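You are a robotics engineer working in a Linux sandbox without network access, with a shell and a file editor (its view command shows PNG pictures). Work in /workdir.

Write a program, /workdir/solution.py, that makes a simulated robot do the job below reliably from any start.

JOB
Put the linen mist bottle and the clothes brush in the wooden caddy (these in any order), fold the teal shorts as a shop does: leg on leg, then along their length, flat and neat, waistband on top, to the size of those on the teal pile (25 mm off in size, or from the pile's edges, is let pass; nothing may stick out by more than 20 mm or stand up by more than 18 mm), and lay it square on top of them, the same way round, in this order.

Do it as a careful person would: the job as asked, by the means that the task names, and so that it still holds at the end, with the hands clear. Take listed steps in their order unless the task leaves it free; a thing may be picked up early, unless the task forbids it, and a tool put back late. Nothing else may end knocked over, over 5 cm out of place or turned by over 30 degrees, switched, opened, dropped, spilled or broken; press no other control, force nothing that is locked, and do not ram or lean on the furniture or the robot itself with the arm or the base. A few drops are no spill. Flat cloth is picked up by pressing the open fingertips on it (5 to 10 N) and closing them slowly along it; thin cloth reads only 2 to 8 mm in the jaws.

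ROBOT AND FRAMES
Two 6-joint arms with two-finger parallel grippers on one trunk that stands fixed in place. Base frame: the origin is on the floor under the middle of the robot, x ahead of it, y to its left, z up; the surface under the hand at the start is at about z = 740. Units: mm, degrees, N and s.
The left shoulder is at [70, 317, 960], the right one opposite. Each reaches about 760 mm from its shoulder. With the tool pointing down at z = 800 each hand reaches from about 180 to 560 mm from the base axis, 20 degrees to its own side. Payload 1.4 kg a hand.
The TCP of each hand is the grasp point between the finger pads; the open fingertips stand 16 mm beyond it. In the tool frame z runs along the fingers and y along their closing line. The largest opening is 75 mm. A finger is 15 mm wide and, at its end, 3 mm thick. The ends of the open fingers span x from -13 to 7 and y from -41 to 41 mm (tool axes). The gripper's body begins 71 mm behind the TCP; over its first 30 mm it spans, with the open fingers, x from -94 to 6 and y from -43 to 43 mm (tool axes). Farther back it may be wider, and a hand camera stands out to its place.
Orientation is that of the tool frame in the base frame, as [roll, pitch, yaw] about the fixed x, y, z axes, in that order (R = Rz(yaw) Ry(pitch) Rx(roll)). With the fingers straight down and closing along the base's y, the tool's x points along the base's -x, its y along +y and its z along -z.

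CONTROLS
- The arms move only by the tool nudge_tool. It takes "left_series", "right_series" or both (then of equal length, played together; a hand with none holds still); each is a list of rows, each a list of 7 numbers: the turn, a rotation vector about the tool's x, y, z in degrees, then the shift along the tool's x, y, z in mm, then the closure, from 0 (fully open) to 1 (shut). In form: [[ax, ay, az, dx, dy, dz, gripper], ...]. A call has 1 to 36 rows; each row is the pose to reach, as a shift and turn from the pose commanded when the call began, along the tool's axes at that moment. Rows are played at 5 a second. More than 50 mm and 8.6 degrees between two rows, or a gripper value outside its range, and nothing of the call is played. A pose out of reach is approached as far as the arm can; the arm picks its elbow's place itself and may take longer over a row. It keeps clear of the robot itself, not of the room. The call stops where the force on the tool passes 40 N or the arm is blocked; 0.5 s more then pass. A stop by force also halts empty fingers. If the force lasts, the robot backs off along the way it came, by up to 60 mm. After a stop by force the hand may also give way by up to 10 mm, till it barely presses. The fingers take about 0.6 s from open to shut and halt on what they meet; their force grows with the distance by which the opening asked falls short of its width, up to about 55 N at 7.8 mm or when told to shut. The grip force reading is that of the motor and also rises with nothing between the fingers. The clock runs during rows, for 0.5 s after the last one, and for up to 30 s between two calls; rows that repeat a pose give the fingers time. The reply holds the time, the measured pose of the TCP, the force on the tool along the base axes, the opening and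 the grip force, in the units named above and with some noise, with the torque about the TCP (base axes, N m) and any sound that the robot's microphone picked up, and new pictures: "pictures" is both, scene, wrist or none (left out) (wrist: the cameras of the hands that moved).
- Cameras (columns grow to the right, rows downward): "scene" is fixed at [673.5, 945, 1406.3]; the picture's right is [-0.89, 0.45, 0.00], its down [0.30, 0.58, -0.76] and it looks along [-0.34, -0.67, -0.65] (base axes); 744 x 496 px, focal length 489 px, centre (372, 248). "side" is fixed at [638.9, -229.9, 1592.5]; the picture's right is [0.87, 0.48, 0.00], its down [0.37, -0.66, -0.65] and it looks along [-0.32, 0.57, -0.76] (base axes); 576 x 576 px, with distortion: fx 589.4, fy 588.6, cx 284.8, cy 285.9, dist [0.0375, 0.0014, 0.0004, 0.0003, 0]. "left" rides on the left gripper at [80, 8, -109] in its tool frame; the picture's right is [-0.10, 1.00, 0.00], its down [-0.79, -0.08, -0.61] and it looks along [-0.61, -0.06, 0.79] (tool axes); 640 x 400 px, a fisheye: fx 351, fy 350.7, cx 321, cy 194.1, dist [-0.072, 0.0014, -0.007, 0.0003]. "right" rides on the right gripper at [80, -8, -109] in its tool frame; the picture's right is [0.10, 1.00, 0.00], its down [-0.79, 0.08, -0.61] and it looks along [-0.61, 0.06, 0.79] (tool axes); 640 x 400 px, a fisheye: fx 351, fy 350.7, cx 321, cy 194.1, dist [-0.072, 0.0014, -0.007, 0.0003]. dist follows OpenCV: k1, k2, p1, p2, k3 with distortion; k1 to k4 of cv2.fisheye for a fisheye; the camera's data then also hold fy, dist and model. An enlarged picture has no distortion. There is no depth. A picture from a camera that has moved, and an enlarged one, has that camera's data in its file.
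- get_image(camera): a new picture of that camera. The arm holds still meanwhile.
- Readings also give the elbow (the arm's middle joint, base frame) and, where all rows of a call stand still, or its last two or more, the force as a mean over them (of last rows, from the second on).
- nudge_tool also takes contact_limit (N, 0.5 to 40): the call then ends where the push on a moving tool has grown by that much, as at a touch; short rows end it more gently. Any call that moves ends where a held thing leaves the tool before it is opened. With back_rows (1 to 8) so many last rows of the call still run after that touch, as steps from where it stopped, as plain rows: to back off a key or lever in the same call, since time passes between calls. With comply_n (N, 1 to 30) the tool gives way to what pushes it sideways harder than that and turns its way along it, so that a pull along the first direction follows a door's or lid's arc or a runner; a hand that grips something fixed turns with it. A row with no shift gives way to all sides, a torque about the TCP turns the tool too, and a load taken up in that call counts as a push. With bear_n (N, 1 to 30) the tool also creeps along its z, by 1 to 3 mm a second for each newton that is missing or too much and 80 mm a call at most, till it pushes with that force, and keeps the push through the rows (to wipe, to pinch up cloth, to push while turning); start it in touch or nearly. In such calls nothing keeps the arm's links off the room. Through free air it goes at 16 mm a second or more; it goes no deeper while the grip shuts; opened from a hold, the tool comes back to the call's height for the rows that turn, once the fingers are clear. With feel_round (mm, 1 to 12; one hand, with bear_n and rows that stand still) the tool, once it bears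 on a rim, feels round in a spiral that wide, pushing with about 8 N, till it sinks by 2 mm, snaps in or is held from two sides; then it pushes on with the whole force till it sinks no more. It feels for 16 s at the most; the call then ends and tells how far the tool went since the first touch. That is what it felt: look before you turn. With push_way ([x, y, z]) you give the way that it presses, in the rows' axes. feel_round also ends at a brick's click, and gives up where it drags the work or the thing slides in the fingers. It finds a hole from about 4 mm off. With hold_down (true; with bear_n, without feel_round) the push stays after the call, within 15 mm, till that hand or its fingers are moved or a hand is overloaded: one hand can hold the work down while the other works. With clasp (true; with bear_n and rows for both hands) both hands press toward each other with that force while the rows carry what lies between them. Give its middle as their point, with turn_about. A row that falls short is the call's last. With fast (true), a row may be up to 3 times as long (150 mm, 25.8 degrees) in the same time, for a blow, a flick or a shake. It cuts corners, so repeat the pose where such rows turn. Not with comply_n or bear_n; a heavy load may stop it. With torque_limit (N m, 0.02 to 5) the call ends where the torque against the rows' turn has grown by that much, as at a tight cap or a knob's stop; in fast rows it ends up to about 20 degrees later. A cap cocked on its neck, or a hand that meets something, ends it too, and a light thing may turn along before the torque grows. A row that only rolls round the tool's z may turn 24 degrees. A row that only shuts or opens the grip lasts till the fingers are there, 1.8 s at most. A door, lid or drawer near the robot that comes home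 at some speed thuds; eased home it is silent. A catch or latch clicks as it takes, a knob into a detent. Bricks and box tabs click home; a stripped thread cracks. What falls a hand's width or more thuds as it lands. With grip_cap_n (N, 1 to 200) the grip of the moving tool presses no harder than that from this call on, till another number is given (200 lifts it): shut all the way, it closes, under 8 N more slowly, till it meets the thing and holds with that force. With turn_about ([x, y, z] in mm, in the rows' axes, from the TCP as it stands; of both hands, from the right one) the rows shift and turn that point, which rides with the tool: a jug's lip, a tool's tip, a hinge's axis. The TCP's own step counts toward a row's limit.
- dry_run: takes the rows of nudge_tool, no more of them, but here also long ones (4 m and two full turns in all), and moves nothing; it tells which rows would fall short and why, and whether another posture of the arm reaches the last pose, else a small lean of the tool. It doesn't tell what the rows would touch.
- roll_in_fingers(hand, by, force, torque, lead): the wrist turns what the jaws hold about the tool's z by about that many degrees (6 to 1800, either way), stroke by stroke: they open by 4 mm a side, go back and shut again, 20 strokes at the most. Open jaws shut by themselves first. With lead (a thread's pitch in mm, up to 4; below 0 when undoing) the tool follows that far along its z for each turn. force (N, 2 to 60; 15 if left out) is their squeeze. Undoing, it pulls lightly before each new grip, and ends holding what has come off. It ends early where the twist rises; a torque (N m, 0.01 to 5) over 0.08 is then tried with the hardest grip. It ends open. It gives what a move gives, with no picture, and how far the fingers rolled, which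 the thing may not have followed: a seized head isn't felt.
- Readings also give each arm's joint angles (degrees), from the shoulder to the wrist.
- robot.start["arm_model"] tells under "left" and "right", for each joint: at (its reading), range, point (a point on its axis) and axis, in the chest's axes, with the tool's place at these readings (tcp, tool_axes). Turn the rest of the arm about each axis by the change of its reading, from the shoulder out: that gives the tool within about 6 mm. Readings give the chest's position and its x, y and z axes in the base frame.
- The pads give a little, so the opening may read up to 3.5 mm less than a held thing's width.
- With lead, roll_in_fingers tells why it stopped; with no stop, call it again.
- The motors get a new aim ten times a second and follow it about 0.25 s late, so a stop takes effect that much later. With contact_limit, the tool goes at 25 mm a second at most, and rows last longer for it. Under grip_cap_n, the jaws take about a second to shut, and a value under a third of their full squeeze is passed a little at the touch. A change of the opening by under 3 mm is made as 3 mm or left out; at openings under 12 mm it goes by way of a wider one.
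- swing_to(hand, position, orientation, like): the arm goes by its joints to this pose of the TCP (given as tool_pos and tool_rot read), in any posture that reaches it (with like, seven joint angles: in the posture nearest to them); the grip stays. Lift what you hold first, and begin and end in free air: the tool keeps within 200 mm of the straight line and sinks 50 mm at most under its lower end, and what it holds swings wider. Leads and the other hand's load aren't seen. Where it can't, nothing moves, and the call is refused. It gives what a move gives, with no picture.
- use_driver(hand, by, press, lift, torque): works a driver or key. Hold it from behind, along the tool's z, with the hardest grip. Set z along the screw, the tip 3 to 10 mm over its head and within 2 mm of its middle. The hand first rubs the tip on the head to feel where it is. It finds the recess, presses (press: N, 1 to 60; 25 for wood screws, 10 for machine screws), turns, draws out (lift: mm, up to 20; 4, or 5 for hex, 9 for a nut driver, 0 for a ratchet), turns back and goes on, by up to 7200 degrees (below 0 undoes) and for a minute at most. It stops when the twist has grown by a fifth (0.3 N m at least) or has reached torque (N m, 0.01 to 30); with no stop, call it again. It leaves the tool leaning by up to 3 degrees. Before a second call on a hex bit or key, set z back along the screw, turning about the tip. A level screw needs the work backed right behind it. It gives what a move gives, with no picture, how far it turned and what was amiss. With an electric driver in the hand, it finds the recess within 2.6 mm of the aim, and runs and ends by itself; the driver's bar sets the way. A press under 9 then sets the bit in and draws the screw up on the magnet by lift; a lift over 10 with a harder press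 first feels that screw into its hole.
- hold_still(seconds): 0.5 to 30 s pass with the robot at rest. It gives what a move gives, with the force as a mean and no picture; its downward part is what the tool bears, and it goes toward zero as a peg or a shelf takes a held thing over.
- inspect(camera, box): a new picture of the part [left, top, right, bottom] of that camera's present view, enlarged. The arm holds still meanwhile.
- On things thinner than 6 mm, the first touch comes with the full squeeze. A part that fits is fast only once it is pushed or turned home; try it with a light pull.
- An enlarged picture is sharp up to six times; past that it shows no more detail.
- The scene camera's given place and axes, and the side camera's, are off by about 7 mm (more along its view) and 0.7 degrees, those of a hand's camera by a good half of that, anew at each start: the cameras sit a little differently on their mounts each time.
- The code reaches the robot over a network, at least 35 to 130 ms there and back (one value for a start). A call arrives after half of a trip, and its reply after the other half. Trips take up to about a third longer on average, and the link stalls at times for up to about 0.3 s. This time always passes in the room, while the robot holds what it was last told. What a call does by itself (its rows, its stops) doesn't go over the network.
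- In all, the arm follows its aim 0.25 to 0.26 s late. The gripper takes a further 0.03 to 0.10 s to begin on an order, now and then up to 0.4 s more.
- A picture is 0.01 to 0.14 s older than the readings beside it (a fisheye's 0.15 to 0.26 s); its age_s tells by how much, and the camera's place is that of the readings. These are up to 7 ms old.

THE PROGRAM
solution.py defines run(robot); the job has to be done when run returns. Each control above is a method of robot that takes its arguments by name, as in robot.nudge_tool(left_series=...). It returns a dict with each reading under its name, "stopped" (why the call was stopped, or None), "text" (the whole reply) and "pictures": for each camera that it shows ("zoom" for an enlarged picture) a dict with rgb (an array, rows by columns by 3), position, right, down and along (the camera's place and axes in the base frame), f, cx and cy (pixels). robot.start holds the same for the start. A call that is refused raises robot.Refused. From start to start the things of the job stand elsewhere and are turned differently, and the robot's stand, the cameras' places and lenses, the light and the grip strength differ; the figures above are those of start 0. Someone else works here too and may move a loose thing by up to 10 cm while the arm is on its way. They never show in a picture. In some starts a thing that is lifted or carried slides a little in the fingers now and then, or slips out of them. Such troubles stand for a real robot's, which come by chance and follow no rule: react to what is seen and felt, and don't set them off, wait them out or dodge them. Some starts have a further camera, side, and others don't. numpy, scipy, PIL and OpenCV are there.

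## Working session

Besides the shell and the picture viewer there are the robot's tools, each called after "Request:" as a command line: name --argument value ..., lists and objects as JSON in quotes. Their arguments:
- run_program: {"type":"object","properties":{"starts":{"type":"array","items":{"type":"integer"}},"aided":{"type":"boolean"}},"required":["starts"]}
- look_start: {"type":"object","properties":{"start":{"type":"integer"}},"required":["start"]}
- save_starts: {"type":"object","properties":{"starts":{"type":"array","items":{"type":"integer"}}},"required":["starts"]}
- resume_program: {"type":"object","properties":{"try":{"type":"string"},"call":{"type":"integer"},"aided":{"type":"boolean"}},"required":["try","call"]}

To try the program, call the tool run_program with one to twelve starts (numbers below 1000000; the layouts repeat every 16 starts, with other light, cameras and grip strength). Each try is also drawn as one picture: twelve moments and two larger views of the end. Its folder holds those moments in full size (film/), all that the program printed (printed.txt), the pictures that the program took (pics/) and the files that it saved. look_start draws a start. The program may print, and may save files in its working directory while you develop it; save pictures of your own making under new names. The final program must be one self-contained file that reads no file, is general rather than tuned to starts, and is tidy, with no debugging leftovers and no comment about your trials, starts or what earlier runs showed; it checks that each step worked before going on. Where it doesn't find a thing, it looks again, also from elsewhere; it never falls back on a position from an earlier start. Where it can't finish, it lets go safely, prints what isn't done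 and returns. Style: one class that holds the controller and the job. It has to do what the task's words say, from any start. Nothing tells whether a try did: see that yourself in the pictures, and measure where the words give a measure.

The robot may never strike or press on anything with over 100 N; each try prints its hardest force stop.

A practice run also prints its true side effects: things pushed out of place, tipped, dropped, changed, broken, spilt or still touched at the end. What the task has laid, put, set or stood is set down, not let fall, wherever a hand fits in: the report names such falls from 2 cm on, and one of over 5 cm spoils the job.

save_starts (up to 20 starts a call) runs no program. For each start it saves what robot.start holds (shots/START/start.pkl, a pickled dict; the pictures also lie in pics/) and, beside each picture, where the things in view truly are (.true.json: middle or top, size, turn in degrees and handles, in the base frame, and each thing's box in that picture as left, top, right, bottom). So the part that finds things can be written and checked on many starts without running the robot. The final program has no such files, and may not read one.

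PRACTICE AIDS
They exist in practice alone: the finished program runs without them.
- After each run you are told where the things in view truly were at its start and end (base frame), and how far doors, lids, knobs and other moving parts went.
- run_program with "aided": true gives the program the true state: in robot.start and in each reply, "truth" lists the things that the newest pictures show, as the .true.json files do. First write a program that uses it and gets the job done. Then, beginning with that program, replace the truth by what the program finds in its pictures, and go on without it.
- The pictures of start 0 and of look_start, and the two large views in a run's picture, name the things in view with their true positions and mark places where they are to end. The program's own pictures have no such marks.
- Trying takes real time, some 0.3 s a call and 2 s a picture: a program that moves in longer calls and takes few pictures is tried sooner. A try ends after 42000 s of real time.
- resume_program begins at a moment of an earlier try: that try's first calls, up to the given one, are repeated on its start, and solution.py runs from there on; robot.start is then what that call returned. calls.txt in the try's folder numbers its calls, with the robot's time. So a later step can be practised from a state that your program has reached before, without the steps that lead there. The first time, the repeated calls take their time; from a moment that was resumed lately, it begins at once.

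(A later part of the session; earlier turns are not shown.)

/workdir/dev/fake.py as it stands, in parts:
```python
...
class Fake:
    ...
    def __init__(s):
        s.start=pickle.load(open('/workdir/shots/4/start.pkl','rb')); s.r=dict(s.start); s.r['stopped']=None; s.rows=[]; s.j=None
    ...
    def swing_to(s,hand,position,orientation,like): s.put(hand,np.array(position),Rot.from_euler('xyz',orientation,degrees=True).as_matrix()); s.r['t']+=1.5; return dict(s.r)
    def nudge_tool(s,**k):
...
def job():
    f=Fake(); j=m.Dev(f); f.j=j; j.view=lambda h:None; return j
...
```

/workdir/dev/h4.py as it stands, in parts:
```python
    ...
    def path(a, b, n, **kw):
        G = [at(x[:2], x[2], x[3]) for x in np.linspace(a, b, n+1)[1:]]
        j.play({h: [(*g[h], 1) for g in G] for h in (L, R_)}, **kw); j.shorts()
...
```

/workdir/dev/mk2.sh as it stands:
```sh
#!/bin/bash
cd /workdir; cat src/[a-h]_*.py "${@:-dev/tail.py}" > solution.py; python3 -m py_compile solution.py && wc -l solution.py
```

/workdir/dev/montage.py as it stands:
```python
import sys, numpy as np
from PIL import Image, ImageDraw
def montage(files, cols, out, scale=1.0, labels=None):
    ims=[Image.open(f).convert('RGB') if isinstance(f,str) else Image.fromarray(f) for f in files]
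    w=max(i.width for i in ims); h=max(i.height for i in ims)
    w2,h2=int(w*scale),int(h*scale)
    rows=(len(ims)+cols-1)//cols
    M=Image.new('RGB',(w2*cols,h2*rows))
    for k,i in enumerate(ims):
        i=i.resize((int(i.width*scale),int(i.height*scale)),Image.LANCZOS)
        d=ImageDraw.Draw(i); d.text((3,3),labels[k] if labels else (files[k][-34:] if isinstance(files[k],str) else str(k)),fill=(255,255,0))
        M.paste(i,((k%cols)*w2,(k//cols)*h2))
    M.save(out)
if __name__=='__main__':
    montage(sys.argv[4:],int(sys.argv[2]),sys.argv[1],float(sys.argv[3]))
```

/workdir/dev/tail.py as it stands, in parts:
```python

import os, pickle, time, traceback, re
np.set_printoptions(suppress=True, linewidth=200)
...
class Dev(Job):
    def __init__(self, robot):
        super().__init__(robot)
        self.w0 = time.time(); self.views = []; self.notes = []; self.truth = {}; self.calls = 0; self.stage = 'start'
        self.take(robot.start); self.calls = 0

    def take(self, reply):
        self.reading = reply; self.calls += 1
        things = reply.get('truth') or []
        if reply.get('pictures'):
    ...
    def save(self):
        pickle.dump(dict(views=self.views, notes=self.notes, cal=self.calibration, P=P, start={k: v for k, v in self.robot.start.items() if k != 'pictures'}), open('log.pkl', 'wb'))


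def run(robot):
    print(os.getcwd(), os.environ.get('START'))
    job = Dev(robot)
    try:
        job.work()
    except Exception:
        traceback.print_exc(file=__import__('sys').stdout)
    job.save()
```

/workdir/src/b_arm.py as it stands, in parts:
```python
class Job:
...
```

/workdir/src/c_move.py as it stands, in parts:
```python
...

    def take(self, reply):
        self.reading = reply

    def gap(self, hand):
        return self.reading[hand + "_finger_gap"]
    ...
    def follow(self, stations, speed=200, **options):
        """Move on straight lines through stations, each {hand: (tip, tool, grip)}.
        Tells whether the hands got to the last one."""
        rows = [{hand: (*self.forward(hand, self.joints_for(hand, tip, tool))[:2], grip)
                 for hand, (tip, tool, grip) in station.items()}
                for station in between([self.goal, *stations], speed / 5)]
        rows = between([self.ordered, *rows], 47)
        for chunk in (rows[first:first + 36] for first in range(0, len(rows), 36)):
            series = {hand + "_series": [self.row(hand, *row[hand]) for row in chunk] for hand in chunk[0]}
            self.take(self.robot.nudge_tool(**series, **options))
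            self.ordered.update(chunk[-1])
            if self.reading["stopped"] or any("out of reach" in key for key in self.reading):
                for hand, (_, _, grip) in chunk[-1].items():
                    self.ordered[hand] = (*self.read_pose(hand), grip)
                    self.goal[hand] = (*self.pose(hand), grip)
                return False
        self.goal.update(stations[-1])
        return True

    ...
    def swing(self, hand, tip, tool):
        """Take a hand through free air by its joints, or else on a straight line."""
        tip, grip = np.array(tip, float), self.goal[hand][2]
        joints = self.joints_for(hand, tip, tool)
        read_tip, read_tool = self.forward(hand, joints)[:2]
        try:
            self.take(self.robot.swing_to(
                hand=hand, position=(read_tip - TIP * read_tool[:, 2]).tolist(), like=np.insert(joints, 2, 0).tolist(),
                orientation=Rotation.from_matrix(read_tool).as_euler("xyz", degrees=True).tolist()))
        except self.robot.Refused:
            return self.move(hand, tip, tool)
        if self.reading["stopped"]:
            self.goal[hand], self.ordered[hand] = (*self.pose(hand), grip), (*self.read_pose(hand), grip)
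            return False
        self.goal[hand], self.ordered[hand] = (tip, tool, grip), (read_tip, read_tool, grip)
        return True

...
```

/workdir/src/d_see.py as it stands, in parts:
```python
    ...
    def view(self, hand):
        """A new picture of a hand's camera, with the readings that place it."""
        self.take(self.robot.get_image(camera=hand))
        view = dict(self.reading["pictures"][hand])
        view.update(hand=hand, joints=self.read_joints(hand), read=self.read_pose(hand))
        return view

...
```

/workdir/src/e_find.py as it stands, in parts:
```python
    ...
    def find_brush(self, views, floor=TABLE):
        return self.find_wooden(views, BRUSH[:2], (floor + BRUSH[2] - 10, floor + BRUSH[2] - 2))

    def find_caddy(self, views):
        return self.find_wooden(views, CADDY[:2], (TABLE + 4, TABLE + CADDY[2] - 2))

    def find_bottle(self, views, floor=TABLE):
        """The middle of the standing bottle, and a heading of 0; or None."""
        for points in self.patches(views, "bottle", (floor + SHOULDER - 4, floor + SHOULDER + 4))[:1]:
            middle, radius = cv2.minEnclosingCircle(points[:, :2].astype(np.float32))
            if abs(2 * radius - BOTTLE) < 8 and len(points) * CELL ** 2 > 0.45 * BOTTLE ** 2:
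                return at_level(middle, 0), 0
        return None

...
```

Request:
run_program --starts '[0,1,2,3,4,5,7,9,10,12,13,14]' --aided true

```text
start 0: the program ran to its end; ended at 3 s after 3 calls; force stops 0; side effects: none; picture: runs/031_start0/film.png
truly, at the start (base frame, mm): linen mist bottle middle [353.0, 447.0, 799.0], turned -89.0 degrees; wooden caddy top [592.0, 499.0, 746.0], turned -76.0 degrees; clothes brush middle [378.0, 565.0, 754.0], turned -31.0 degrees; teal shorts middle [458.0, 100.0, 743.0], its own corners (two of the hem, then the upper outer ends) [[220.0, 417.0, 746.0], [220.0, -217.0, 746.0], [700.0, -98.0, 747.0], [699.0, 295.0, 751.0]], the middle of its top edge [700.0, 100.0, 742.0], 100% lying open
truly, at the end (base frame, mm): linen mist bottle middle [353.0, 447.0, 799.0], turned -89.0 degrees; wooden caddy top [592.0, 499.0, 746.0], turned -76.0 degrees; clothes brush middle [378.0, 565.0, 754.0], turned -31.0 degrees; teal shorts middle [458.0, 100.0, 743.0], its own corners (two of the hem, then the upper outer ends) [[220.0, 417.0, 746.0], [220.0, -217.0, 746.0], [700.0, -98.0, 747.0], [699.0, 295.0, 751.0]], the middle of its top edge [700.0, 100.0, 742.0], 100% lying open; folded teal shorts middle [556.0, -411.0, 764.0], turned -100.0 degrees; folded teal shorts middle [550.0, -414.0, 748.0], turned -102.0 degrees; wooden caddy middle [592.0, 499.0, 757.0], turned -76.0 degrees
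/workdir/runs/031_start0 None
Traceback (most recent call last):
  File "solution.py", line 871, in run
    job.work()
    ~~~~~~~~^^
  File "solution.py", line 806, in work
    views = self.look_round(SURVEY)
  File "solution.py", line 324, in look_round
    views += [self.look(hand, *place) for place in places]
              ~~~~~~~~~^^^^^^^^^^^^^^
  File "solution.py", line 317, in look
    return self.view(hand)
           ~~~~~~~~~^^^^^^
  File "solution.py", line 852, in view
    v = super().view(hand)
  File "solution.py", line 310, in view
    view.update(hand=hand, joints=self.read_joints(hand), read=self.read_pose(hand))
                                  ~~~~~~~~~~~~~~~~^^^^^^
  File "solution.py", line 192, in read_joints
    return np.array(self.reading[hand + "_joint angles"])[JOINTS]
                    ~~~~~~~~~~~~^^^^^^^^^^^^^^^^^^^^^^^^
KeyError: 'left_joint angles'

start 1: the program ran to its end; ended at 3 s after 3 calls; force stops 0; side effects: none; picture: runs/031_start1/film.png
truly, at the start (base frame, mm): linen mist bottle middle [310.0, 467.0, 799.0], turned -114.0 degrees; wooden caddy top [531.0, 526.0, 746.0], turned -54.0 degrees; clothes brush middle [329.0, 539.0, 754.0], turned -16.0 degrees; teal shorts middle [458.0, 100.0, 743.0], its own corners (two of the hem, then the upper outer ends) [[220.0, 417.0, 746.0], [220.0, -217.0, 746.0], [700.0, -98.0, 747.0], [699.0, 295.0, 751.0]], the middle of its top edge [700.0, 100.0, 742.0], 100% lying open; wooden caddy middle [531.0, 526.0, 757.0], turned -54.0 degrees
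truly, at the end (base frame, mm): linen mist bottle middle [310.0, 467.0, 799.0], turned -114.0 degrees; wooden caddy top [531.0, 526.0, 746.0], turned -54.0 degrees; clothes brush middle [329.0, 539.0, 754.0], turned -16.0 degrees; teal shorts middle [458.0, 100.0, 743.0], its own corners (two of the hem, then the upper outer ends) [[220.0, 417.0, 746.0], [220.0, -217.0, 746.0], [700.0, -98.0, 747.0], [699.0, 295.0, 751.0]], the middle of its top edge [700.0, 100.0, 742.0], 100% lying open; folded teal shorts middle [463.0, -418.0, 764.0], turned -80.0 degrees; folded teal shorts middle [460.0, -425.0, 748.0], turned -83.0 degrees; wooden caddy middle [531.0, 526.0, 757.0], turned -54.0 degrees
/workdir/runs/031_start1 None
Traceback (most recent call last):
  File "solution.py", line 871, in run
    job.work()
    ~~~~~~~~^^
  File "solution.py", line 806, in work
    views = self.look_round(SURVEY)
  File "solution.py", line 324, in look_round
    views += [self.look(hand, *place) for place in places]
              ~~~~~~~~~^^^^^^^^^^^^^^
  File "solution.py", line 317, in look
    return self.view(hand)
           ~~~~~~~~~^^^^^^
  File "solution.py", line 852, in view
    v = super().view(hand)
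  File "solution.py", line 310, in view
    view.update(hand=hand, joints=self.read_joints(hand), read=self.read_pose(hand))
                                  ~~~~~~~~~~~~~~~~^^^^^^
  File "solution.py", line 192, in read_joints
    return np.array(self.reading[hand + "_joint angles"])[JOINTS]
                    ~~~~~~~~~~~~^^^^^^^^^^^^^^^^^^^^^^^^
KeyError: 'left_joint angles'

start 2: the program ran to its end; ended at 3 s after 3 calls; force stops 0; side effects: none; picture: runs/031_start2/film.png
truly, at the start (base frame, mm): linen mist bottle middle [288.0, 453.0, 799.0], turned -79.0 degrees; wooden caddy top [581.0, 505.0, 746.0], turned -92.0 degrees; clothes brush middle [392.0, 534.0, 754.0], turned 22.0 degrees; teal shorts middle [458.0, 100.0, 743.0], its own corners (two of the hem, then the upper outer ends) [[220.0, 417.0, 746.0], [220.0, -217.0, 746.0], [700.0, -98.0, 747.0], [699.0, 295.0, 751.0]], the middle of its top edge [700.0, 100.0, 742.0], 100% lying open; wooden caddy middle [581.0, 505.0, 757.0], turned -92.0 degrees
truly, at the end (base frame, mm): linen mist bottle middle [288.0, 453.0, 799.0], turned -79.0 degrees; wooden caddy top [581.0, 505.0, 746.0], turned -92.0 degrees; clothes brush middle [392.0, 534.0, 754.0], turned 22.0 degrees; teal shorts middle [458.0, 100.0, 743.0], its own corners (two of the hem, then the upper outer ends) [[220.0, 417.0, 746.0], [220.0, -217.0, 746.0], [700.0, -98.0, 747.0], [699.0, 295.0, 751.0]], the middle of its top edge [700.0, 100.0, 742.0], 100% lying open; folded teal shorts middle [405.0, -412.0, 764.0], turned -84.0 degrees; folded teal shorts middle [399.0, -423.0, 748.0], turned -87.0 degrees; wooden caddy middle [581.0, 505.0, 757.0], turned -92.0 degrees
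/workdir/runs/031_start2 None
Traceback (most recent call last):
  File "solution.py", line 871, in run
    job.work()
    ~~~~~~~~^^
  File "solution.py", line 806, in work
    views = self.look_round(SURVEY)
  File "solution.py", line 324, in look_round
    views += [self.look(hand, *place) for place in places]
              ~~~~~~~~~^^^^^^^^^^^^^^
  File "solution.py", line 317, in look
    return self.view(hand)
           ~~~~~~~~~^^^^^^
  File "solution.py", line 852, in view
    v = super().view(hand)
  File "solution.py", line 310, in view
    view.update(hand=hand, joints=self.read_joints(hand), read=self.read_pose(hand))
                                  ~~~~~~~~~~~~~~~~^^^^^^
  File "solution.py", line 192, in read_joints
    return np.array(self.reading[hand + "_joint angles"])[JOINTS]
                    ~~~~~~~~~~~~^^^^^^^^^^^^^^^^^^^^^^^^
KeyError: 'left_joint angles'

start 3: the program ran to its end; ended at 3 s after 3 calls; force stops 0; side effects: none; picture: runs/031_start3/film.png
truly, at the start (base frame, mm): linen mist bottle middle [280.0, 467.0, 799.0], turned -96.0 degrees; wooden caddy top [535.0, 512.0, 746.0], turned -124.0 degrees; clothes brush middle [284.0, 559.0, 754.0], turned 7.0 degrees; teal shorts middle [458.0, 100.0, 743.0], its own corners (two of the hem, then the upper outer ends) [[220.0, 417.0, 746.0], [220.0, -217.0, 746.0], [700.0, -98.0, 747.0], [699.0, 295.0, 751.0]], the middle of its top edge [700.0, 100.0, 742.0], 100% lying open; wooden caddy middle [535.0, 512.0, 757.0], turned -124.0 degrees
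truly, at the end (base frame, mm): linen mist bottle middle [280.0, 467.0, 799.0], turned -96.0 degrees; wooden caddy top [535.0, 512.0, 746.0], turned -124.0 degrees; clothes brush middle [284.0, 559.0, 754.0], turned 7.0 degrees; teal shorts middle [458.0, 100.0, 743.0], its own corners (two of the hem, then the upper outer ends) [[220.0, 417.0, 746.0], [220.0, -217.0, 746.0], [700.0, -98.0, 747.0], [699.0, 295.0, 751.0]], the middle of its top edge [700.0, 100.0, 742.0], 100% lying open; folded teal shorts middle [581.0, -428.0, 764.0], turned -83.0 degrees; wooden caddy middle [535.0, 512.0, 757.0], turned -124.0 degrees; folded teal shorts middle [577.0, -437.0, 748.0], turned -86.0 degrees
/workdir/runs/031_start3 None
Traceback (most recent call last):
  File "solution.py", line 871, in run
    job.work()
    ~~~~~~~~^^
  File "solution.py", line 806, in work
    views = self.look_round(SURVEY)
  File "solution.py", line 324, in look_round
    views += [self.look(hand, *place) for place in places]
              ~~~~~~~~~^^^^^^^^^^^^^^
  File "solution.py", line 317, in look
    return self.view(hand)
           ~~~~~~~~~^^^^^^
  File "solution.py", line 852, in view
    v = super().view(hand)
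  File "solution.py", line 310, in view
    view.update(hand=hand, joints=self.read_joints(hand), read=self.read_pose(hand))
                                  ~~~~~~~~~~~~~~~~^^^^^^
  File "solution.py", line 192, in read_joints
    return np.array(self.reading[hand + "_joint angles"])[JOINTS]
                    ~~~~~~~~~~~~^^^^^^^^^^^^^^^^^^^^^^^^
KeyError: 'left_joint angles'

start 4: the program ran to its end; ended at 3 s after 3 calls; force stops 0; side effects: none; picture: runs/031_start4/film.png
truly, at the start (base frame, mm): linen mist bottle middle [400.0, 465.0, 799.0], turned -82.0 degrees; wooden caddy top [556.0, 512.0, 746.0], turned -114.0 degrees; clothes brush middle [377.0, 578.0, 754.0], turned 20.0 degrees; teal shorts middle [458.0, 100.0, 743.0], its own corners (two of the hem, then the upper outer ends) [[220.0, 417.0, 746.0], [220.0, -217.0, 746.0], [700.0, -98.0, 747.0], [699.0, 295.0, 751.0]], the middle of its top edge [700.0, 100.0, 742.0], 100% lying open; wooden caddy middle [556.0, 512.0, 757.0], turned -114.0 degrees
truly, at the end (base frame, mm): linen mist bottle middle [400.0, 465.0, 799.0], turned -82.0 degrees; wooden caddy top [556.0, 512.0, 746.0], turned -114.0 degrees; clothes brush middle [377.0, 578.0, 754.0], turned 20.0 degrees; teal shorts middle [458.0, 100.0, 743.0], its own corners (two of the hem, then the upper outer ends) [[220.0, 417.0, 746.0], [220.0, -217.0, 746.0], [700.0, -98.0, 747.0], [699.0, 295.0, 751.0]], the middle of its top edge [700.0, 100.0, 742.0], 100% lying open; folded teal shorts middle [560.0, -382.0, 764.0], turned -76.0 degrees; folded teal shorts middle [556.0, -387.0, 748.0], turned -78.0 degrees; wooden caddy middle [556.0, 512.0, 757.0], turned -114.0 degrees
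/workdir/runs/031_start4 None
Traceback (most recent call last):
  File "solution.py", line 871, in run
    job.work()
    ~~~~~~~~^^
  File "solution.py", line 806, in work
    views = self.look_round(SURVEY)
  File "solution.py", line 324, in look_round
    views += [self.look(hand, *place) for place in places]
              ~~~~~~~~~^^^^^^^^^^^^^^
  File "solution.py", line 317, in look
    return self.view(hand)
           ~~~~~~~~~^^^^^^
  File "solution.py", line 852, in view
    v = super().view(hand)
  File "solution.py", line 310, in view
    view.update(hand=hand, joints=self.read_joints(hand), read=self.read_pose(hand))
                                  ~~~~~~~~~~~~~~~~^^^^^^
  File "solution.py", line 192, in read_joints
    return np.array(self.reading[hand + "_joint angles"])[JOINTS]
                    ~~~~~~~~~~~~^^^^^^^^^^^^^^^^^^^^^^^^
KeyError: 'left_joint angles'

start 5: the program ran to its end; ended at 3 s after 3 calls; force stops 0; side effects: none; picture: runs/031_start5/film.png
truly, at the start (base frame, mm): linen mist bottle middle [456.0, 432.0, 799.0], turned -91.0 degrees; wooden caddy top [592.0, 512.0, 746.0], turned -68.0 degrees; clothes brush middle [263.0, 469.0, 754.0], turned -16.0 degrees; teal shorts middle [458.0, 100.0, 743.0], its own corners (two of the hem, then the upper outer ends) [[220.0, 417.0, 746.0], [220.0, -217.0, 746.0], [700.0, -98.0, 747.0], [699.0, 295.0, 751.0]], the middle of its top edge [700.0, 100.0, 742.0], 100% lying open; wooden caddy middle [592.0, 512.0, 757.0], turned -68.0 degrees
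truly, at the end (base frame, mm): linen mist bottle middle [456.0, 432.0, 799.0], turned -91.0 degrees; wooden caddy top [592.0, 512.0, 746.0], turned -68.0 degrees; clothes brush middle [263.0, 469.0, 754.0], turned -16.0 degrees; teal shorts middle [458.0, 100.0, 743.0], its own corners (two of the hem, then the upper outer ends) [[220.0, 417.0, 746.0], [220.0, -217.0, 746.0], [700.0, -98.0, 747.0], [699.0, 295.0, 751.0]], the middle of its top edge [700.0, 100.0, 742.0], 100% lying open; folded teal shorts middle [497.0, -414.0, 764.0], turned -99.0 degrees; folded teal shorts middle [492.0, -417.0, 748.0], turned -102.0 degrees; wooden caddy middle [592.0, 512.0, 757.0], turned -68.0 degrees
/workdir/runs/031_start5 None
Traceback (most recent call last):
  File "solution.py", line 871, in run
    job.work()
    ~~~~~~~~^^
  File "solution.py", line 806, in work
    views = self.look_round(SURVEY)
  File "solution.py", line 324, in look_round
    views += [self.look(hand, *place) for place in places]
              ~~~~~~~~~^^^^^^^^^^^^^^
  File "solution.py", line 317, in look
    return self.view(hand)
           ~~~~~~~~~^^^^^^
  File "solution.py", line 852, in view
    v = super().view(hand)
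  File "solution.py", line 310, in view
    view.update(hand=hand, joints=self.read_joints(hand), read=self.read_pose(hand))
                                  ~~~~~~~~~~~~~~~~^^^^^^
  File "solution.py", line 192, in read_joints
    return np.array(self.reading[hand + "_joint angles"])[JOINTS]
                    ~~~~~~~~~~~~^^^^^^^^^^^^^^^^^^^^^^^^
KeyError: 'left_joint angles'

start 7: the program ran to its end; ended at 3 s after 3 calls; force stops 0; side effects: none; picture: runs/031_start7/film.png
truly, at the start (base frame, mm): linen mist bottle middle [301.0, 455.0, 799.0], turned -109.0 degrees; wooden caddy top [526.0, 516.0, 746.0], turned -63.0 degrees; clothes brush middle [266.0, 544.0, 754.0], turned -46.0 degrees; teal shorts middle [458.0, 100.0, 743.0], its own corners (two of the hem, then the upper outer ends) [[220.0, 417.0, 746.0], [220.0, -217.0, 746.0], [700.0, -98.0, 747.0], [699.0, 295.0, 751.0]], the middle of its top edge [700.0, 100.0, 742.0], 100% lying open; wooden caddy middle [526.0, 516.0, 757.0], turned -63.0 degrees
truly, at the end (base frame, mm): linen mist bottle middle [301.0, 455.0, 799.0], turned -109.0 degrees; wooden caddy top [526.0, 516.0, 746.0], turned -63.0 degrees; clothes brush middle [266.0, 544.0, 754.0], turned -46.0 degrees; teal shorts middle [458.0, 100.0, 743.0], its own corners (two of the hem, then the upper outer ends) [[220.0, 417.0, 746.0], [220.0, -217.0, 746.0], [700.0, -98.0, 747.0], [699.0, 295.0, 751.0]], the middle of its top edge [700.0, 100.0, 742.0], 100% lying open; folded teal shorts middle [429.0, -401.0, 764.0], turned -99.0 degrees; folded teal shorts middle [423.0, -404.0, 748.0], turned -102.0 degrees; wooden caddy middle [526.0, 516.0, 757.0], turned -63.0 degrees
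/workdir/runs/031_start7 None
Traceback (most recent call last):
  File "solution.py", line 871, in run
    job.work()
    ~~~~~~~~^^
  File "solution.py", line 806, in work
    views = self.look_round(SURVEY)
  File "solution.py", line 324, in look_round
    views += [self.look(hand, *place) for place in places]
              ~~~~~~~~~^^^^^^^^^^^^^^
  File "solution.py", line 317, in look
    return self.view(hand)
           ~~~~~~~~~^^^^^^
  File "solution.py", line 852, in view
    v = super().view(hand)
  File "solution.py", line 310, in view
    view.update(hand=hand, joints=self.read_joints(hand), read=self.read_pose(hand))
                                  ~~~~~~~~~~~~~~~~^^^^^^
  File "solution.py", line 192, in read_joints
    return np.array(self.reading[hand + "_joint angles"])[JOINTS]
                    ~~~~~~~~~~~~^^^^^^^^^^^^^^^^^^^^^^^^
KeyError: 'left_joint angles'

start 9: the program ran to its end; ended at 3 s after 3 calls; force stops 0; side effects: none; picture: runs/031_start9/film.png
truly, at the start (base frame, mm): linen mist bottle middle [380.0, 464.0, 799.0], turned -88.0 degrees; wooden caddy top [541.0, 495.0, 746.0], turned -97.0 degrees; clothes brush middle [281.0, 529.0, 754.0], turned -15.0 degrees; teal shorts middle [458.0, 100.0, 743.0], its own corners (two of the hem, then the upper outer ends) [[220.0, 417.0, 746.0], [220.0, -217.0, 746.0], [700.0, -98.0, 747.0], [699.0, 295.0, 751.0]], the middle of its top edge [700.0, 100.0, 742.0], 100% lying open; wooden caddy middle [541.0, 495.0, 757.0], turned -97.0 degrees
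truly, at the end (base frame, mm): linen mist bottle middle [380.0, 464.0, 799.0], turned -88.0 degrees; wooden caddy top [541.0, 495.0, 746.0], turned -97.0 degrees; clothes brush middle [281.0, 529.0, 754.0], turned -15.0 degrees; teal shorts middle [458.0, 100.0, 743.0], its own corners (two of the hem, then the upper outer ends) [[220.0, 417.0, 746.0], [220.0, -217.0, 746.0], [700.0, -98.0, 747.0], [699.0, 295.0, 751.0]], the middle of its top edge [700.0, 100.0, 742.0], 100% lying open; folded teal shorts middle [457.0, -409.0, 764.0], turned -78.0 degrees; folded teal shorts middle [455.0, -415.0, 748.0], turned -81.0 degrees; wooden caddy middle [541.0, 495.0, 757.0], turned -97.0 degrees
/workdir/runs/031_start9 None
Traceback (most recent call last):
  File "solution.py", line 871, in run
    job.work()
    ~~~~~~~~^^
  File "solution.py", line 806, in work
    views = self.look_round(SURVEY)
  File "solution.py", line 324, in look_round
    views += [self.look(hand, *place) for place in places]
              ~~~~~~~~~^^^^^^^^^^^^^^
  File "solution.py", line 317, in look
    return self.view(hand)
           ~~~~~~~~~^^^^^^
  File "solution.py", line 852, in view
    v = super().view(hand)
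  File "solution.py", line 310, in view
    view.update(hand=hand, joints=self.read_joints(hand), read=self.read_pose(hand))
                                  ~~~~~~~~~~~~~~~~^^^^^^
  File "solution.py", line 192, in read_joints
    return np.array(self.reading[hand + "_joint angles"])[JOINTS]
                    ~~~~~~~~~~~~^^^^^^^^^^^^^^^^^^^^^^^^
KeyError: 'left_joint angles'

start 10: the program ran to its end; ended at 3 s after 3 calls; force stops 0; side effects: none; picture: runs/031_start10/film.png
truly, at the start (base frame, mm): linen mist bottle middle [427.0, 440.0, 799.0], turned -110.0 degrees; wooden caddy top [591.0, 494.0, 746.0], turned -106.0 degrees; clothes brush middle [302.0, 542.0, 754.0], turned -45.0 degrees; teal shorts middle [458.0, 100.0, 743.0], its own corners (two of the hem, then the upper outer ends) [[220.0, 417.0, 746.0], [220.0, -217.0, 746.0], [700.0, -98.0, 747.0], [699.0, 295.0, 751.0]], the middle of its top edge [700.0, 100.0, 742.0], 100% lying open
truly, at the end (base frame, mm): linen mist bottle middle [427.0, 440.0, 799.0], turned -110.0 degrees; wooden caddy top [591.0, 494.0, 746.0], turned -106.0 degrees; clothes brush middle [302.0, 542.0, 754.0], turned -45.0 degrees; teal shorts middle [458.0, 100.0, 743.0], its own corners (two of the hem, then the upper outer ends) [[220.0, 417.0, 746.0], [220.0, -217.0, 746.0], [700.0, -98.0, 747.0], [699.0, 295.0, 751.0]], the middle of its top edge [700.0, 100.0, 742.0], 100% lying open; folded teal shorts middle [402.0, -417.0, 764.0], turned -93.0 degrees; folded teal shorts middle [393.0, -425.0, 748.0], turned -96.0 degrees; wooden caddy middle [591.0, 494.0, 757.0], turned -106.0 degrees
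/workdir/runs/031_start10 None
Traceback (most recent call last):
  File "solution.py", line 871, in run
    job.work()
    ~~~~~~~~^^
  File "solution.py", line 806, in work
    views = self.look_round(SURVEY)
  File "solution.py", line 324, in look_round
    views += [self.look(hand, *place) for place in places]
              ~~~~~~~~~^^^^^^^^^^^^^^
  File "solution.py", line 317, in look
    return self.view(hand)
           ~~~~~~~~~^^^^^^
  File "solution.py", line 852, in view
    v = super().view(hand)
  File "solution.py", line 310, in view
    view.update(hand=hand, joints=self.read_joints(hand), read=self.read_pose(hand))
                                  ~~~~~~~~~~~~~~~~^^^^^^
  File "solution.py", line 192, in read_joints
    return np.array(self.reading[hand + "_joint angles"])[JOINTS]
                    ~~~~~~~~~~~~^^^^^^^^^^^^^^^^^^^^^^^^
KeyError: 'left_joint angles'

start 12: the program ran to its end; ended at 3 s after 3 calls; force stops 0; side effects: none; picture: runs/031_start12/film.png
truly, at the start (base frame, mm): linen mist bottle middle [367.0, 458.0, 799.0], turned -115.0 degrees; wooden caddy top [535.0, 533.0, 746.0], turned -56.0 degrees; clothes brush middle [363.0, 571.0, 754.0], turned -24.0 degrees; teal shorts middle [458.0, 100.0, 743.0], its own corners (two of the hem, then the upper outer ends) [[220.0, 417.0, 746.0], [220.0, -217.0, 746.0], [700.0, -98.0, 747.0], [699.0, 295.0, 751.0]], the middle of its top edge [700.0, 100.0, 742.0], 100% lying open; wooden caddy middle [535.0, 533.0, 757.0], turned -56.0 degrees
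truly, at the end (base frame, mm): linen mist bottle middle [367.0, 458.0, 799.0], turned -115.0 degrees; wooden caddy top [535.0, 533.0, 746.0], turned -56.0 degrees; clothes brush middle [363.0, 571.0, 754.0], turned -24.0 degrees; teal shorts middle [458.0, 100.0, 743.0], its own corners (two of the hem, then the upper outer ends) [[220.0, 417.0, 746.0], [220.0, -217.0, 746.0], [700.0, -98.0, 747.0], [699.0, 295.0, 751.0]], the middle of its top edge [700.0, 100.0, 742.0], 100% lying open; folded teal shorts middle [528.0, -382.0, 764.0], turned -83.0 degrees; folded teal shorts middle [523.0, -391.0, 748.0], turned -86.0 degrees; wooden caddy middle [535.0, 533.0, 757.0], turned -56.0 degrees
/workdir/runs/031_start12 None
Traceback (most recent call last):
  File "solution.py", line 871, in run
    job.work()
    ~~~~~~~~^^
  File "solution.py", line 806, in work
    views = self.look_round(SURVEY)
  File "solution.py", line 324, in look_round
    views += [self.look(hand, *place) for place in places]
              ~~~~~~~~~^^^^^^^^^^^^^^
  File "solution.py", line 317, in look
    return self.view(hand)
           ~~~~~~~~~^^^^^^
  File "solution.py", line 852, in view
    v = super().view(hand)
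  File "solution.py", line 310, in view
    view.update(hand=hand, joints=self.read_joints(hand), read=self.read_pose(hand))
                                  ~~~~~~~~~~~~~~~~^^^^^^
  File "solution.py", line 192, in read_joints
    return np.array(self.reading[hand + "_joint angles"])[JOINTS]
                    ~~~~~~~~~~~~^^^^^^^^^^^^^^^^^^^^^^^^
KeyError: 'left_joint angles'

start 13: the program ran to its end; ended at 3 s after 3 calls; force stops 0; side effects: none; picture: runs/031_start13/film.png
truly, at the start (base frame, mm): linen mist bottle middle [261.0, 470.0, 799.0], turned -123.0 degrees; wooden caddy top [535.0, 484.0, 746.0], turned -84.0 degrees; clothes brush middle [367.0, 457.0, 754.0], turned -45.0 degrees; teal shorts middle [458.0, 100.0, 743.0], its own corners (two of the hem, then the upper outer ends) [[220.0, 417.0, 746.0], [220.0, -217.0, 746.0], [700.0, -98.0, 747.0], [699.0, 295.0, 751.0]], the middle of its top edge [700.0, 100.0, 742.0], 100% lying open
truly, at the end (base frame, mm): linen mist bottle middle [261.0, 470.0, 799.0], turned -123.0 degrees; wooden caddy top [535.0, 484.0, 746.0], turned -84.0 degrees; clothes brush middle [367.0, 457.0, 754.0], turned -45.0 degrees; teal shorts middle [458.0, 100.0, 743.0], its own corners (two of the hem, then the upper outer ends) [[220.0, 417.0, 746.0], [220.0, -217.0, 746.0], [700.0, -98.0, 747.0], [699.0, 295.0, 751.0]], the middle of its top edge [700.0, 100.0, 742.0], 100% lying open; folded teal shorts middle [528.0, -407.0, 764.0], turned -86.0 degrees; folded teal shorts middle [523.0, -418.0, 748.0], turned -88.0 degrees; wooden caddy middle [535.0, 484.0, 757.0], turned -84.0 degrees
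/workdir/runs/031_start13 None
Traceback (most recent call last):
  File "solution.py", line 871, in run
    job.work()
    ~~~~~~~~^^
  File "solution.py", line 806, in work
    views = self.look_round(SURVEY)
  File "solution.py", line 324, in look_round
    views += [self.look(hand, *place) for place in places]
              ~~~~~~~~~^^^^^^^^^^^^^^
  File "solution.py", line 317, in look
    return self.view(hand)
           ~~~~~~~~~^^^^^^
  File "solution.py", line 852, in view
    v = super().view(hand)
  File "solution.py", line 310, in view
    view.update(hand=hand, joints=self.read_joints(hand), read=self.read_pose(hand))
                                  ~~~~~~~~~~~~~~~~^^^^^^
  File "solution.py", line 192, in read_joints
    return np.array(self.reading[hand + "_joint angles"])[JOINTS]
                    ~~~~~~~~~~~~^^^^^^^^^^^^^^^^^^^^^^^^
KeyError: 'left_joint angles'

start 14: the program ran to its end; ended at 3 s after 3 calls; force stops 0; side effects: none; picture: runs/031_start14/film.png
truly, at the start (base frame, mm): linen mist bottle middle [365.0, 466.0, 799.0], turned -116.0 degrees; wooden caddy top [563.0, 515.0, 746.0], turned -88.0 degrees; clothes brush middle [352.0, 582.0, 754.0], turned 23.0 degrees; teal shorts middle [458.0, 100.0, 743.0], its own corners (two of the hem, then the upper outer ends) [[220.0, 417.0, 746.0], [220.0, -217.0, 746.0], [700.0, -98.0, 747.0], [699.0, 295.0, 751.0]], the middle of its top edge [700.0, 100.0, 742.0], 100% lying open; wooden caddy middle [563.0, 515.0, 757.0], turned -88.0 degrees
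truly, at the end (base frame, mm): linen mist bottle middle [365.0, 466.0, 799.0], turned -116.0 degrees; wooden caddy top [563.0, 515.0, 746.0], turned -88.0 degrees; clothes brush middle [352.0, 582.0, 754.0], turned 23.0 degrees; teal shorts middle [458.0, 100.0, 743.0], its own corners (two of the hem, then the upper outer ends) [[220.0, 417.0, 746.0], [220.0, -217.0, 746.0], [700.0, -98.0, 747.0], [699.0, 295.0, 751.0]], the middle of its top edge [700.0, 100.0, 742.0], 100% lying open; folded teal shorts middle [564.0, -398.0, 764.0], turned -108.0 degrees; folded teal shorts middle [564.0, -397.0, 748.0], turned -110.0 degrees; wooden caddy middle [563.0, 515.0, 757.0], turned -88.0 degrees
/workdir/runs/031_start14 None
Traceback (most recent call last):
  File "solution.py", line 871, in run
    job.work()
    ~~~~~~~~^^
  File "solution.py", line 806, in work
    views = self.look_round(SURVEY)
  File "solution.py", line 324, in look_round
    views += [self.look(hand, *place) for place in places]
              ~~~~~~~~~^^^^^^^^^^^^^^
  File "solution.py", line 317, in look
    return self.view(hand)
           ~~~~~~~~~^^^^^^
  File "solution.py", line 852, in view
    v = super().view(hand)
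  File "solution.py", line 310, in view
    view.update(hand=hand, joints=self.read_joints(hand), read=self.read_pose(hand))
                                  ~~~~~~~~~~~~~~~~^^^^^^
  File "solution.py", line 192, in read_joints
    return np.array(self.reading[hand + "_joint angles"])[JOINTS]
                    ~~~~~~~~~~~~^^^^^^^^^^^^^^^^^^^^^^^^
KeyError: 'left_joint angles'
```

```bash
cd /workdir; python3 - <<'E'
s=open('src/d_see.py').read()
s=s.replace('''        self.take(self.robot.get_image(camera=hand))
        view = dict(self.reading["pictures"][hand])
''','''        view = dict(self.robot.get_image(camera=hand)["pictures"][hand])
''')
open('src/d_see.py','w').write(s)
s=open('dev/tail.py').read()
s=s.replace('''        self.take(robot.start); self.calls = 0

    def take(self, reply):
        self.reading = reply; self.calls += 1
''','''        self.seen(robot.start); self.calls = 0
        for name in ('get_image', 'nudge_tool', 'swing_to', 'hold_still', 'dry_run', 'inspect'):
            setattr(self.robot, name, self.wrap(name, getattr(robot, name)))

    def wrap(self, name, f):
        def call(**k):
            try: r = f(**k)
            except self.robot.Refused as e:
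                print('  REFUSED', self.calls, self.stage, name, str(e)[:200]); raise
            self.seen(r); return r
        return call

    def seen(self, reply):
        self.calls += 1
''').replace("        super().__init__(robot)\n","        super().__init__(types.SimpleNamespace(start=robot.start, Refused=robot.Refused))\n")
s=s.replace("import os, pickle,","import types, sys, os, pickle,")
s=s.replace('''    print(os.getcwd(), os.environ.get('START'))
''','''    out, sys.stdout = sys.stdout, open('log.txt', 'w', buffering=1)
''').replace("__import__('sys').stdout)","sys.stdout); print('CRASH', file=out)").replace("    job.save()\n","    job.save(); sys.stdout = out\n")
s=s.replace("getattr(robot, name))","getattr(robot, name, None))")
open('dev/tail.py','w').write(s)
s=open('src/c_move.py').read()
s=s.replace('''    def take(self, reply):
        self.reading = reply

''','')
s=s.replace("self.take(self.robot.nudge_tool(**series, **options))","self.reading = self.robot.nudge_tool(**series, **options)")
s=s.replace("self.take(self.robot.swing_to(","self.reading = self.robot.swing_to(").replace("degrees=True).tolist()))","degrees=True).tolist())")
open('src/c_move.py','w').write(s)
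E
dev/mk2.sh; cd dev; python3 fake.py | tail -2
```

```text
880 solution.py
turned 53 t 94 w 3 l[ 509 -240  791] 0.0/0 r[ 442 -448  791] 0.0/0
3.9276893590000004
```

Request:
run_program --starts '[9,12]' --aided true

```text
start 9: the program ran to its end; ended at 212 s after 172 calls; force stops 0; side effects: clothes brush was let fall 3 cm into its place; picture: runs/032_start9/film.png
truly, at the start (base frame, mm): linen mist bottle middle [380.0, 464.0, 799.0], turned -88.0 degrees; wooden caddy top [541.0, 495.0, 746.0], turned -97.0 degrees; clothes brush middle [281.0, 529.0, 754.0], turned -15.0 degrees; teal shorts middle [458.0, 100.0, 743.0], its own corners (two of the hem, then the upper outer ends) [[220.0, 417.0, 746.0], [220.0, -217.0, 746.0], [700.0, -98.0, 747.0], [699.0, 295.0, 751.0]], the middle of its top edge [700.0, 100.0, 742.0], 100% lying open; wooden caddy middle [541.0, 495.0, 757.0], turned -97.0 degrees
truly, at the end (base frame, mm): linen mist bottle middle [573.0, 510.0, 805.0], turned -92.0 degrees; wooden caddy top [541.0, 495.0, 746.0], turned -97.0 degrees; clothes brush middle [530.0, 473.0, 760.0], turned -7.0 degrees; teal shorts middle [413.0, -203.0, 767.0], its own corners (two of the hem, then the upper outer ends) [[411.0, -133.0, 741.0], [415.0, -188.0, 741.0], [481.0, -170.0, 768.0], [431.0, -59.0, 771.0]], the middle of its top edge [454.0, -194.0, 757.0], 22% lying open; folded teal shorts middle [457.0, -410.0, 764.0], turned -78.0 degrees; folded teal shorts middle [455.0, -415.0, 748.0], turned -81.0 degrees; wooden caddy middle [541.0, 495.0, 757.0], turned -97.0 degrees

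start 12: the program ran to its end; ended at 119 s after 143 calls; force stops 0; side effects: none; picture: runs/032_start12/film.png
truly, at the start (base frame, mm): linen mist bottle middle [367.0, 458.0, 799.0], turned -115.0 degrees; wooden caddy top [535.0, 533.0, 746.0], turned -56.0 degrees; clothes brush middle [363.0, 571.0, 754.0], turned -24.0 degrees; teal shorts middle [458.0, 100.0, 743.0], its own corners (two of the hem, then the upper outer ends) [[220.0, 417.0, 746.0], [220.0, -217.0, 746.0], [700.0, -98.0, 747.0], [699.0, 295.0, 751.0]], the middle of its top edge [700.0, 100.0, 742.0], 100% lying open; wooden caddy middle [535.0, 533.0, 757.0], turned -56.0 degrees
truly, at the end (base frame, mm): linen mist bottle middle [546.0, 573.0, 805.0], turned -113.0 degrees; wooden caddy top [535.0, 533.0, 746.0], turned -56.0 degrees; clothes brush middle [363.0, 571.0, 754.0], turned -24.0 degrees; teal shorts middle [458.0, 100.0, 743.0], its own corners (two of the hem, then the upper outer ends) [[220.0, 417.0, 746.0], [220.0, -217.0, 746.0], [700.0, -98.0, 747.0], [699.0, 295.0, 751.0]], the middle of its top edge [700.0, 100.0, 742.0], 100% lying open; folded teal shorts middle [528.0, -382.0, 764.0], turned -83.0 degrees; folded teal shorts middle [523.0, -391.0, 748.0], turned -86.0 degrees; wooden caddy middle [535.0, 533.0, 757.0], turned -56.0 degrees
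CRASH
```

```bash
cd /workdir; cat runs/032_start9/log.txt; echo; cat runs/032_start12/log.txt | cut -c1-200 | head -40; ls runs/032_start9/pics | tr '\n' ' '
```

```text
  STOP 37 start stopped in row 7 (left hand): the force on the tool changed 
  STOP 55 start stopped in row 4 (left hand): the force on the tool changed 
stowed 70 t 69 w 96 l[ 261  470 1000] 74.9/0 r[ 289 -381 1001] 75.0/0
shorts [    -0.    215.    102.      0.    404.    101.      0.    692.     99.      0. 252396.]
  STOP 87 stowed stopped in row 11 (left hand): the held thing left the tool;
crotch 88 t 91 w 217 l[425 100 745] 6.2/29 r[ 275 -100  886] 75.0/0
ridge 91 t 94 w 260 l[458  99 809] 6.2/30 r[290 106 769] 64.1/0
seam 93 t 96 w 288 l[458  99 809] 6.2/29 r[291 107 768] 3.4/53
  SHORT 96 seam left  row 2 (row 2: the arm would meet the other arm; short by 31.0 mm and 3.0 degrees)
waist 100 t 110 w 464 l[459 104 762] 6.7/23 r[293 109 769] 3.4/53
  STOP 101 waist stopped in row 8 (left hand): the arm was blocked; the comma
  SHORT 101 waist left  row 8 (row 8: the arm would meet the other arm; short by 17.0 mm and 4.0 degrees)
  STOP 102 waist stopped in row 9 (left hand): the arm was blocked; the comma
hang 102 t 115 w 545 l[548  76 882] 6.4/22 r[363  48 927] 3.1/53
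  STOP 103 hang stopped in row 12 (left hand): the arm was blocked; the comm
laid 103 t 118 w 598 l[555 109 818] 6.2/21 r[360  72 864] 3.1/53
halved 117 t 130 w 646 l[ 260  470 1000] 74.9/0 r[271 -31 980] 74.6/0
halved [ 745. -122.    0.] -51.6 [-11. -19.] [421. 381.]
pile [ 291. -285.    0.   12.  276.  311.]
pile 123 t 135 w 654 l[ 260  470 1000] 74.9/0 r[ 399 -449  960] 74.6/0
edges 132 t 152 w 892 l[566  67 754] 4.7/53 r[ 329 -112  748] 0.0/39
plan [ 333. -301.    0.] 12.2 42 [ 333. -301.    0.] span 298 width 345
hang2 134 t 160 w 1012 l[ 545 -104 1011] 4.6/53 r[ 746 -326 1026] 0.0/39
laid2 137 t 164 w 1077 l[ 340 -298  792] 4.6/52 r[ 535 -522  796] 0.0/39
turned 141 t 169 w 1204 l[ 338 -303  790] 4.6/53 r[ 397 -591  792] 0.0/40
released 148 t 179 w 1267 l[261 469 999] 75.0/0 r[ 291 -379 1002] 74.6/0
end 172 t 212 w 1457 l[ 261  469 1000] 75.0/0 r[ 398 -449  959] 75.0/0

  STOP 37 start stopped in row 7 (left hand): the force on the tool changed 
Traceback (most recent call last):
  File "solution.py", line 877, in run
    job.work()
    ~~~~~~~~^^
  File "solution.py", line 806, in work
    self.stow("brush", self.find_brush, TABLE + 21, BRUSH[1])
    ~~~~~~~~~^^^^^^^^^^^^^^^^^^^^^^^^^^^^^^^^^^^^^^^^^^^^^^^^
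  File "solution.py", line 672, in stow
    raise Unfinished(f"the {thing} is not in the caddy")
<run_path>.Unfinished: the brush is not in the caddy
000_left.json 000_left.png 000_right.json 000_right.png 000_scene.json 000_scene.png 000_side.json 000_side.png 003_left.json 003_left.png 005_left.json 005_left.png 008_left.json 008_left.png 010_left.json 010_left.png 012_left.json 012_left.png 015_left.json 015_left.png 018_right.json 018_right.png 020_right.json 020_right.png 023_right.json 023_right.png 025_right.json 025_right.png 027_right.json 027_right.png 030_left.json 030_left.png 031_left.json 031_left.png 034_left.json 034_left.png 040_left.json 040_left.png 048_left.json 048_left.png 049_left.json 049_left.png 051_left.json 051_left.png 052_left.json 052_left.png 055_left.json 055_left.png 061_left.json 061_left.png 069_left.json 069_left.png 072_left.json 072_left.png 074_left.json 074_left.png 076_left.json 076_left.png 078_left.json 078_left.png 081_left.json 081_left.png 083_left.json 083_left.png 085_left.json 085_left.png 089_right.json 089_right.png 091_right.json 091_right.png 093_right.json 093_right.png 106_right.json 106_right.png 108_right.json 108_right.png 118_left.json 118_left.png 127_left.json 127_left.png 130_left.json 130_left.png 133_right.json 133_right.png 135_right.json 135_right.png 137_right.json 137_right.png 140_right.json 140_right.png 142_right.json 142_right.png 144_right.json 144_right.png 160_left.json 160_left.png 161_right.json 161_right.png 165_left.json 165_left.png 166_right.json 166_right.png 174_right.json 174_right.png 196_right.json 196_right.png 198_right.json 198_right.png 201_right.json 201_right.png 
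```

```bash
cd /workdir/dev; cat > lg.py <<'E'
import pickle, types, sys, glob, numpy as np, cv2
from montage import montage
np.set_printoptions(suppress=True,linewidth=200)
m=types.ModuleType('sol'); exec(''.join(open(f).read() for f in sorted(glob.glob('/workdir/src/[a-h]_*.py'))), m.__dict__)
def load(run,s):
    d=pickle.load(open(f'/workdir/runs/{run}_start{s}/log.pkl','rb'))
    j=m.Job(types.SimpleNamespace(start=d['start'])); j.calibration=d['cal']
    for v in d['views']: v['rgb']=cv2.imdecode(v['rgb'],1)
    d['N']={n['tag']:n for n in d['notes']}
    return j,d
def starts(run): return sorted(int(p.split('start')[1]) for p in glob.glob(f'/workdir/runs/{run}_start*'))
def up(v): return v['rgb'][::-1,::-1].copy()
if __name__=='__main__':
    j,d=load(sys.argv[1],sys.argv[2]); a,b=map(int,sys.argv[3:5]); V=[v for v in d['views'] if a<=v['call']<=b]
    montage([up(v) for v in V],int(sys.argv[5]),'m2.png',float(sys.argv[6]),[f"{v['call']} {v['stage']}" for v in V])
E
python3 - <<'E'
import sys; sys.path.insert(0,'/workdir/dev')
from lg import *
j,d=load('032',12)
for v in d['views'][11:26]: print(v['call'],v['read'][0].round(),j.find_brush([v]),j.find_caddy([v]),j.find_bottle([v]))
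E
sed -n 24,72p ../runs/032_start9/calls.txt | tr '\n' ';'; python3 lg.py 032 12 24 62 4 .6
```

```text
26 [ 260.  471. 1001.] (array([360.87948608, 565.55523682,   0.        ]), -24.623565673828125) (array([530.13525391, 528.53039551,   0.        ]), 34.508522033691406) (array([366.5 , 454.25,   0.  ]), 0)
27 [ 260.  471. 1001.] (array([360.22601318, 565.89727783,   0.        ]), -24.443954467773438) (array([529.92004395, 529.11657715,   0.        ]), 34.438987731933594) (array([366. , 454.5,   0. ]), 0)
30 [337. 450. 876.] (array([352.83209229, 558.21166992,   0.        ]), -25.016891479492188) None (array([359.79013062, 452.92593384,   0.        ]), 0)
35 [438. 519. 855.] None None None
42 [ 257.  480. 1000.] (array([361.06896973, 566.82757568,   0.        ]), -23.198593139648438) (array([529.46960449, 528.07733154,   0.        ]), 33.97654342651367) (array([552.06329346, 570.54431152,   0.        ]), 0)
43 [ 257.  480. 1000.] (array([360.18963623, 567.77587891,   0.        ]), -23.198593139648438) (array([529.30761719, 529.53845215,   0.        ]), 33.690067291259766) (array([551.90319824, 572.80645752,   0.        ]), 0)
44 [ 257.  480. 1000.] (array([360.49514771, 567.84588623,   0.        ]), -23.629379272460938) (array([529.46258545, 530.29553223,   0.        ]), 34.6241569519043) (array([551.33331299, 573.        ,   0.        ]), 0)
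45 [ 257.  480. 1000.] (array([360.04107666, 567.89044189,   0.        ]), -24.443954467773438) (array([528.83551025, 530.51196289,   0.        ]), 34.508522033691406) (array([551., 573.,   0.]), 0)
48 [327. 593. 820.] None None None
51 [ 259.  482. 1000.] (array([357.15802002, 570.12884521,   0.        ]), -24.227745056152344) (array([525.91845703, 534.1171875 ,   0.        ]), 34.82448959350586) (array([549.93231201, 576.45861816,   0.        ]), 0)
54 [323. 597. 820.] None None None
57 [ 259.  481. 1000.] (array([356.27838135, 569.87634277,   0.        ]), -23.962486267089844) (array([524.40539551, 534.43237305,   0.        ]), 35.53767776489258) (array([546.        , 575.23529053,   0.        ]), 0)
60 [322. 597. 823.] None None None
63 [ 260.  481. 1000.] (array([356.50894165, 569.94232178,   0.        ]), -24.904762268066406) (array([525.62988281, 535.33453369,   0.        ]), 35.09581756591797) (array([546.42108154, 576.15789795,   0.        ]), 0)
64 [ 260.  481. 1000.] (array([358.9307251 , 566.56573486,   0.        ]), -25.016891479492188) (array([526.99456787, 529.59631348,   0.        ]), 34.2156982421875) None
24 19.1 s get_image;25 22.8 s swing_to;26 22.9 s get_image;27 23.1 s get_image;28 24.4 s swing_to;29 25.4 s nudge_tool;30 25.5 s get_image;31 27.1 s nudge_tool;32 29.7 s nudge_tool;33 30.9 s nudge_tool;34 32.2 s nudge_tool;35 32.3 s get_image;36 34.3 s nudge_tool;37 37.2 s nudge_tool;38 38.5 s nudge_tool;39 39.8 s nudge_tool;40 40.8 s nudge_tool;41 42.0 s swing_to;42 42.1 s get_image;43 42.4 s get_image;44 42.6 s get_image;45 42.8 s get_image;46 44.1 s swing_to;47 45.3 s nudge_tool;48 45.4 s get_image;49 47.0 s nudge_tool;50 49.6 s nudge_tool;51 50.8 s nudge_tool;52 52.5 s nudge_tool;53 52.6 s get_image;54 54.6 s nudge_tool;55 56.2 s nudge_tool;56 57.6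 s nudge_tool;57 58.8 s nudge_tool;58 59.8 s nudge_tool;59 60.9 s swing_to;60 61.0 s get_image;61 62.5 s swing_to;62 62.6 s get_image;63 64.0 s swing_to;64 64.1 s get_image;65 65.6 s swing_to;66 65.7 s get_image;67 67.5 s swing_to;68 67.6 s get_image;69 69.2 s swing_to;70 69.3 s get_image;71 70.8 s swing_to;72 70.9 s get_image;
```

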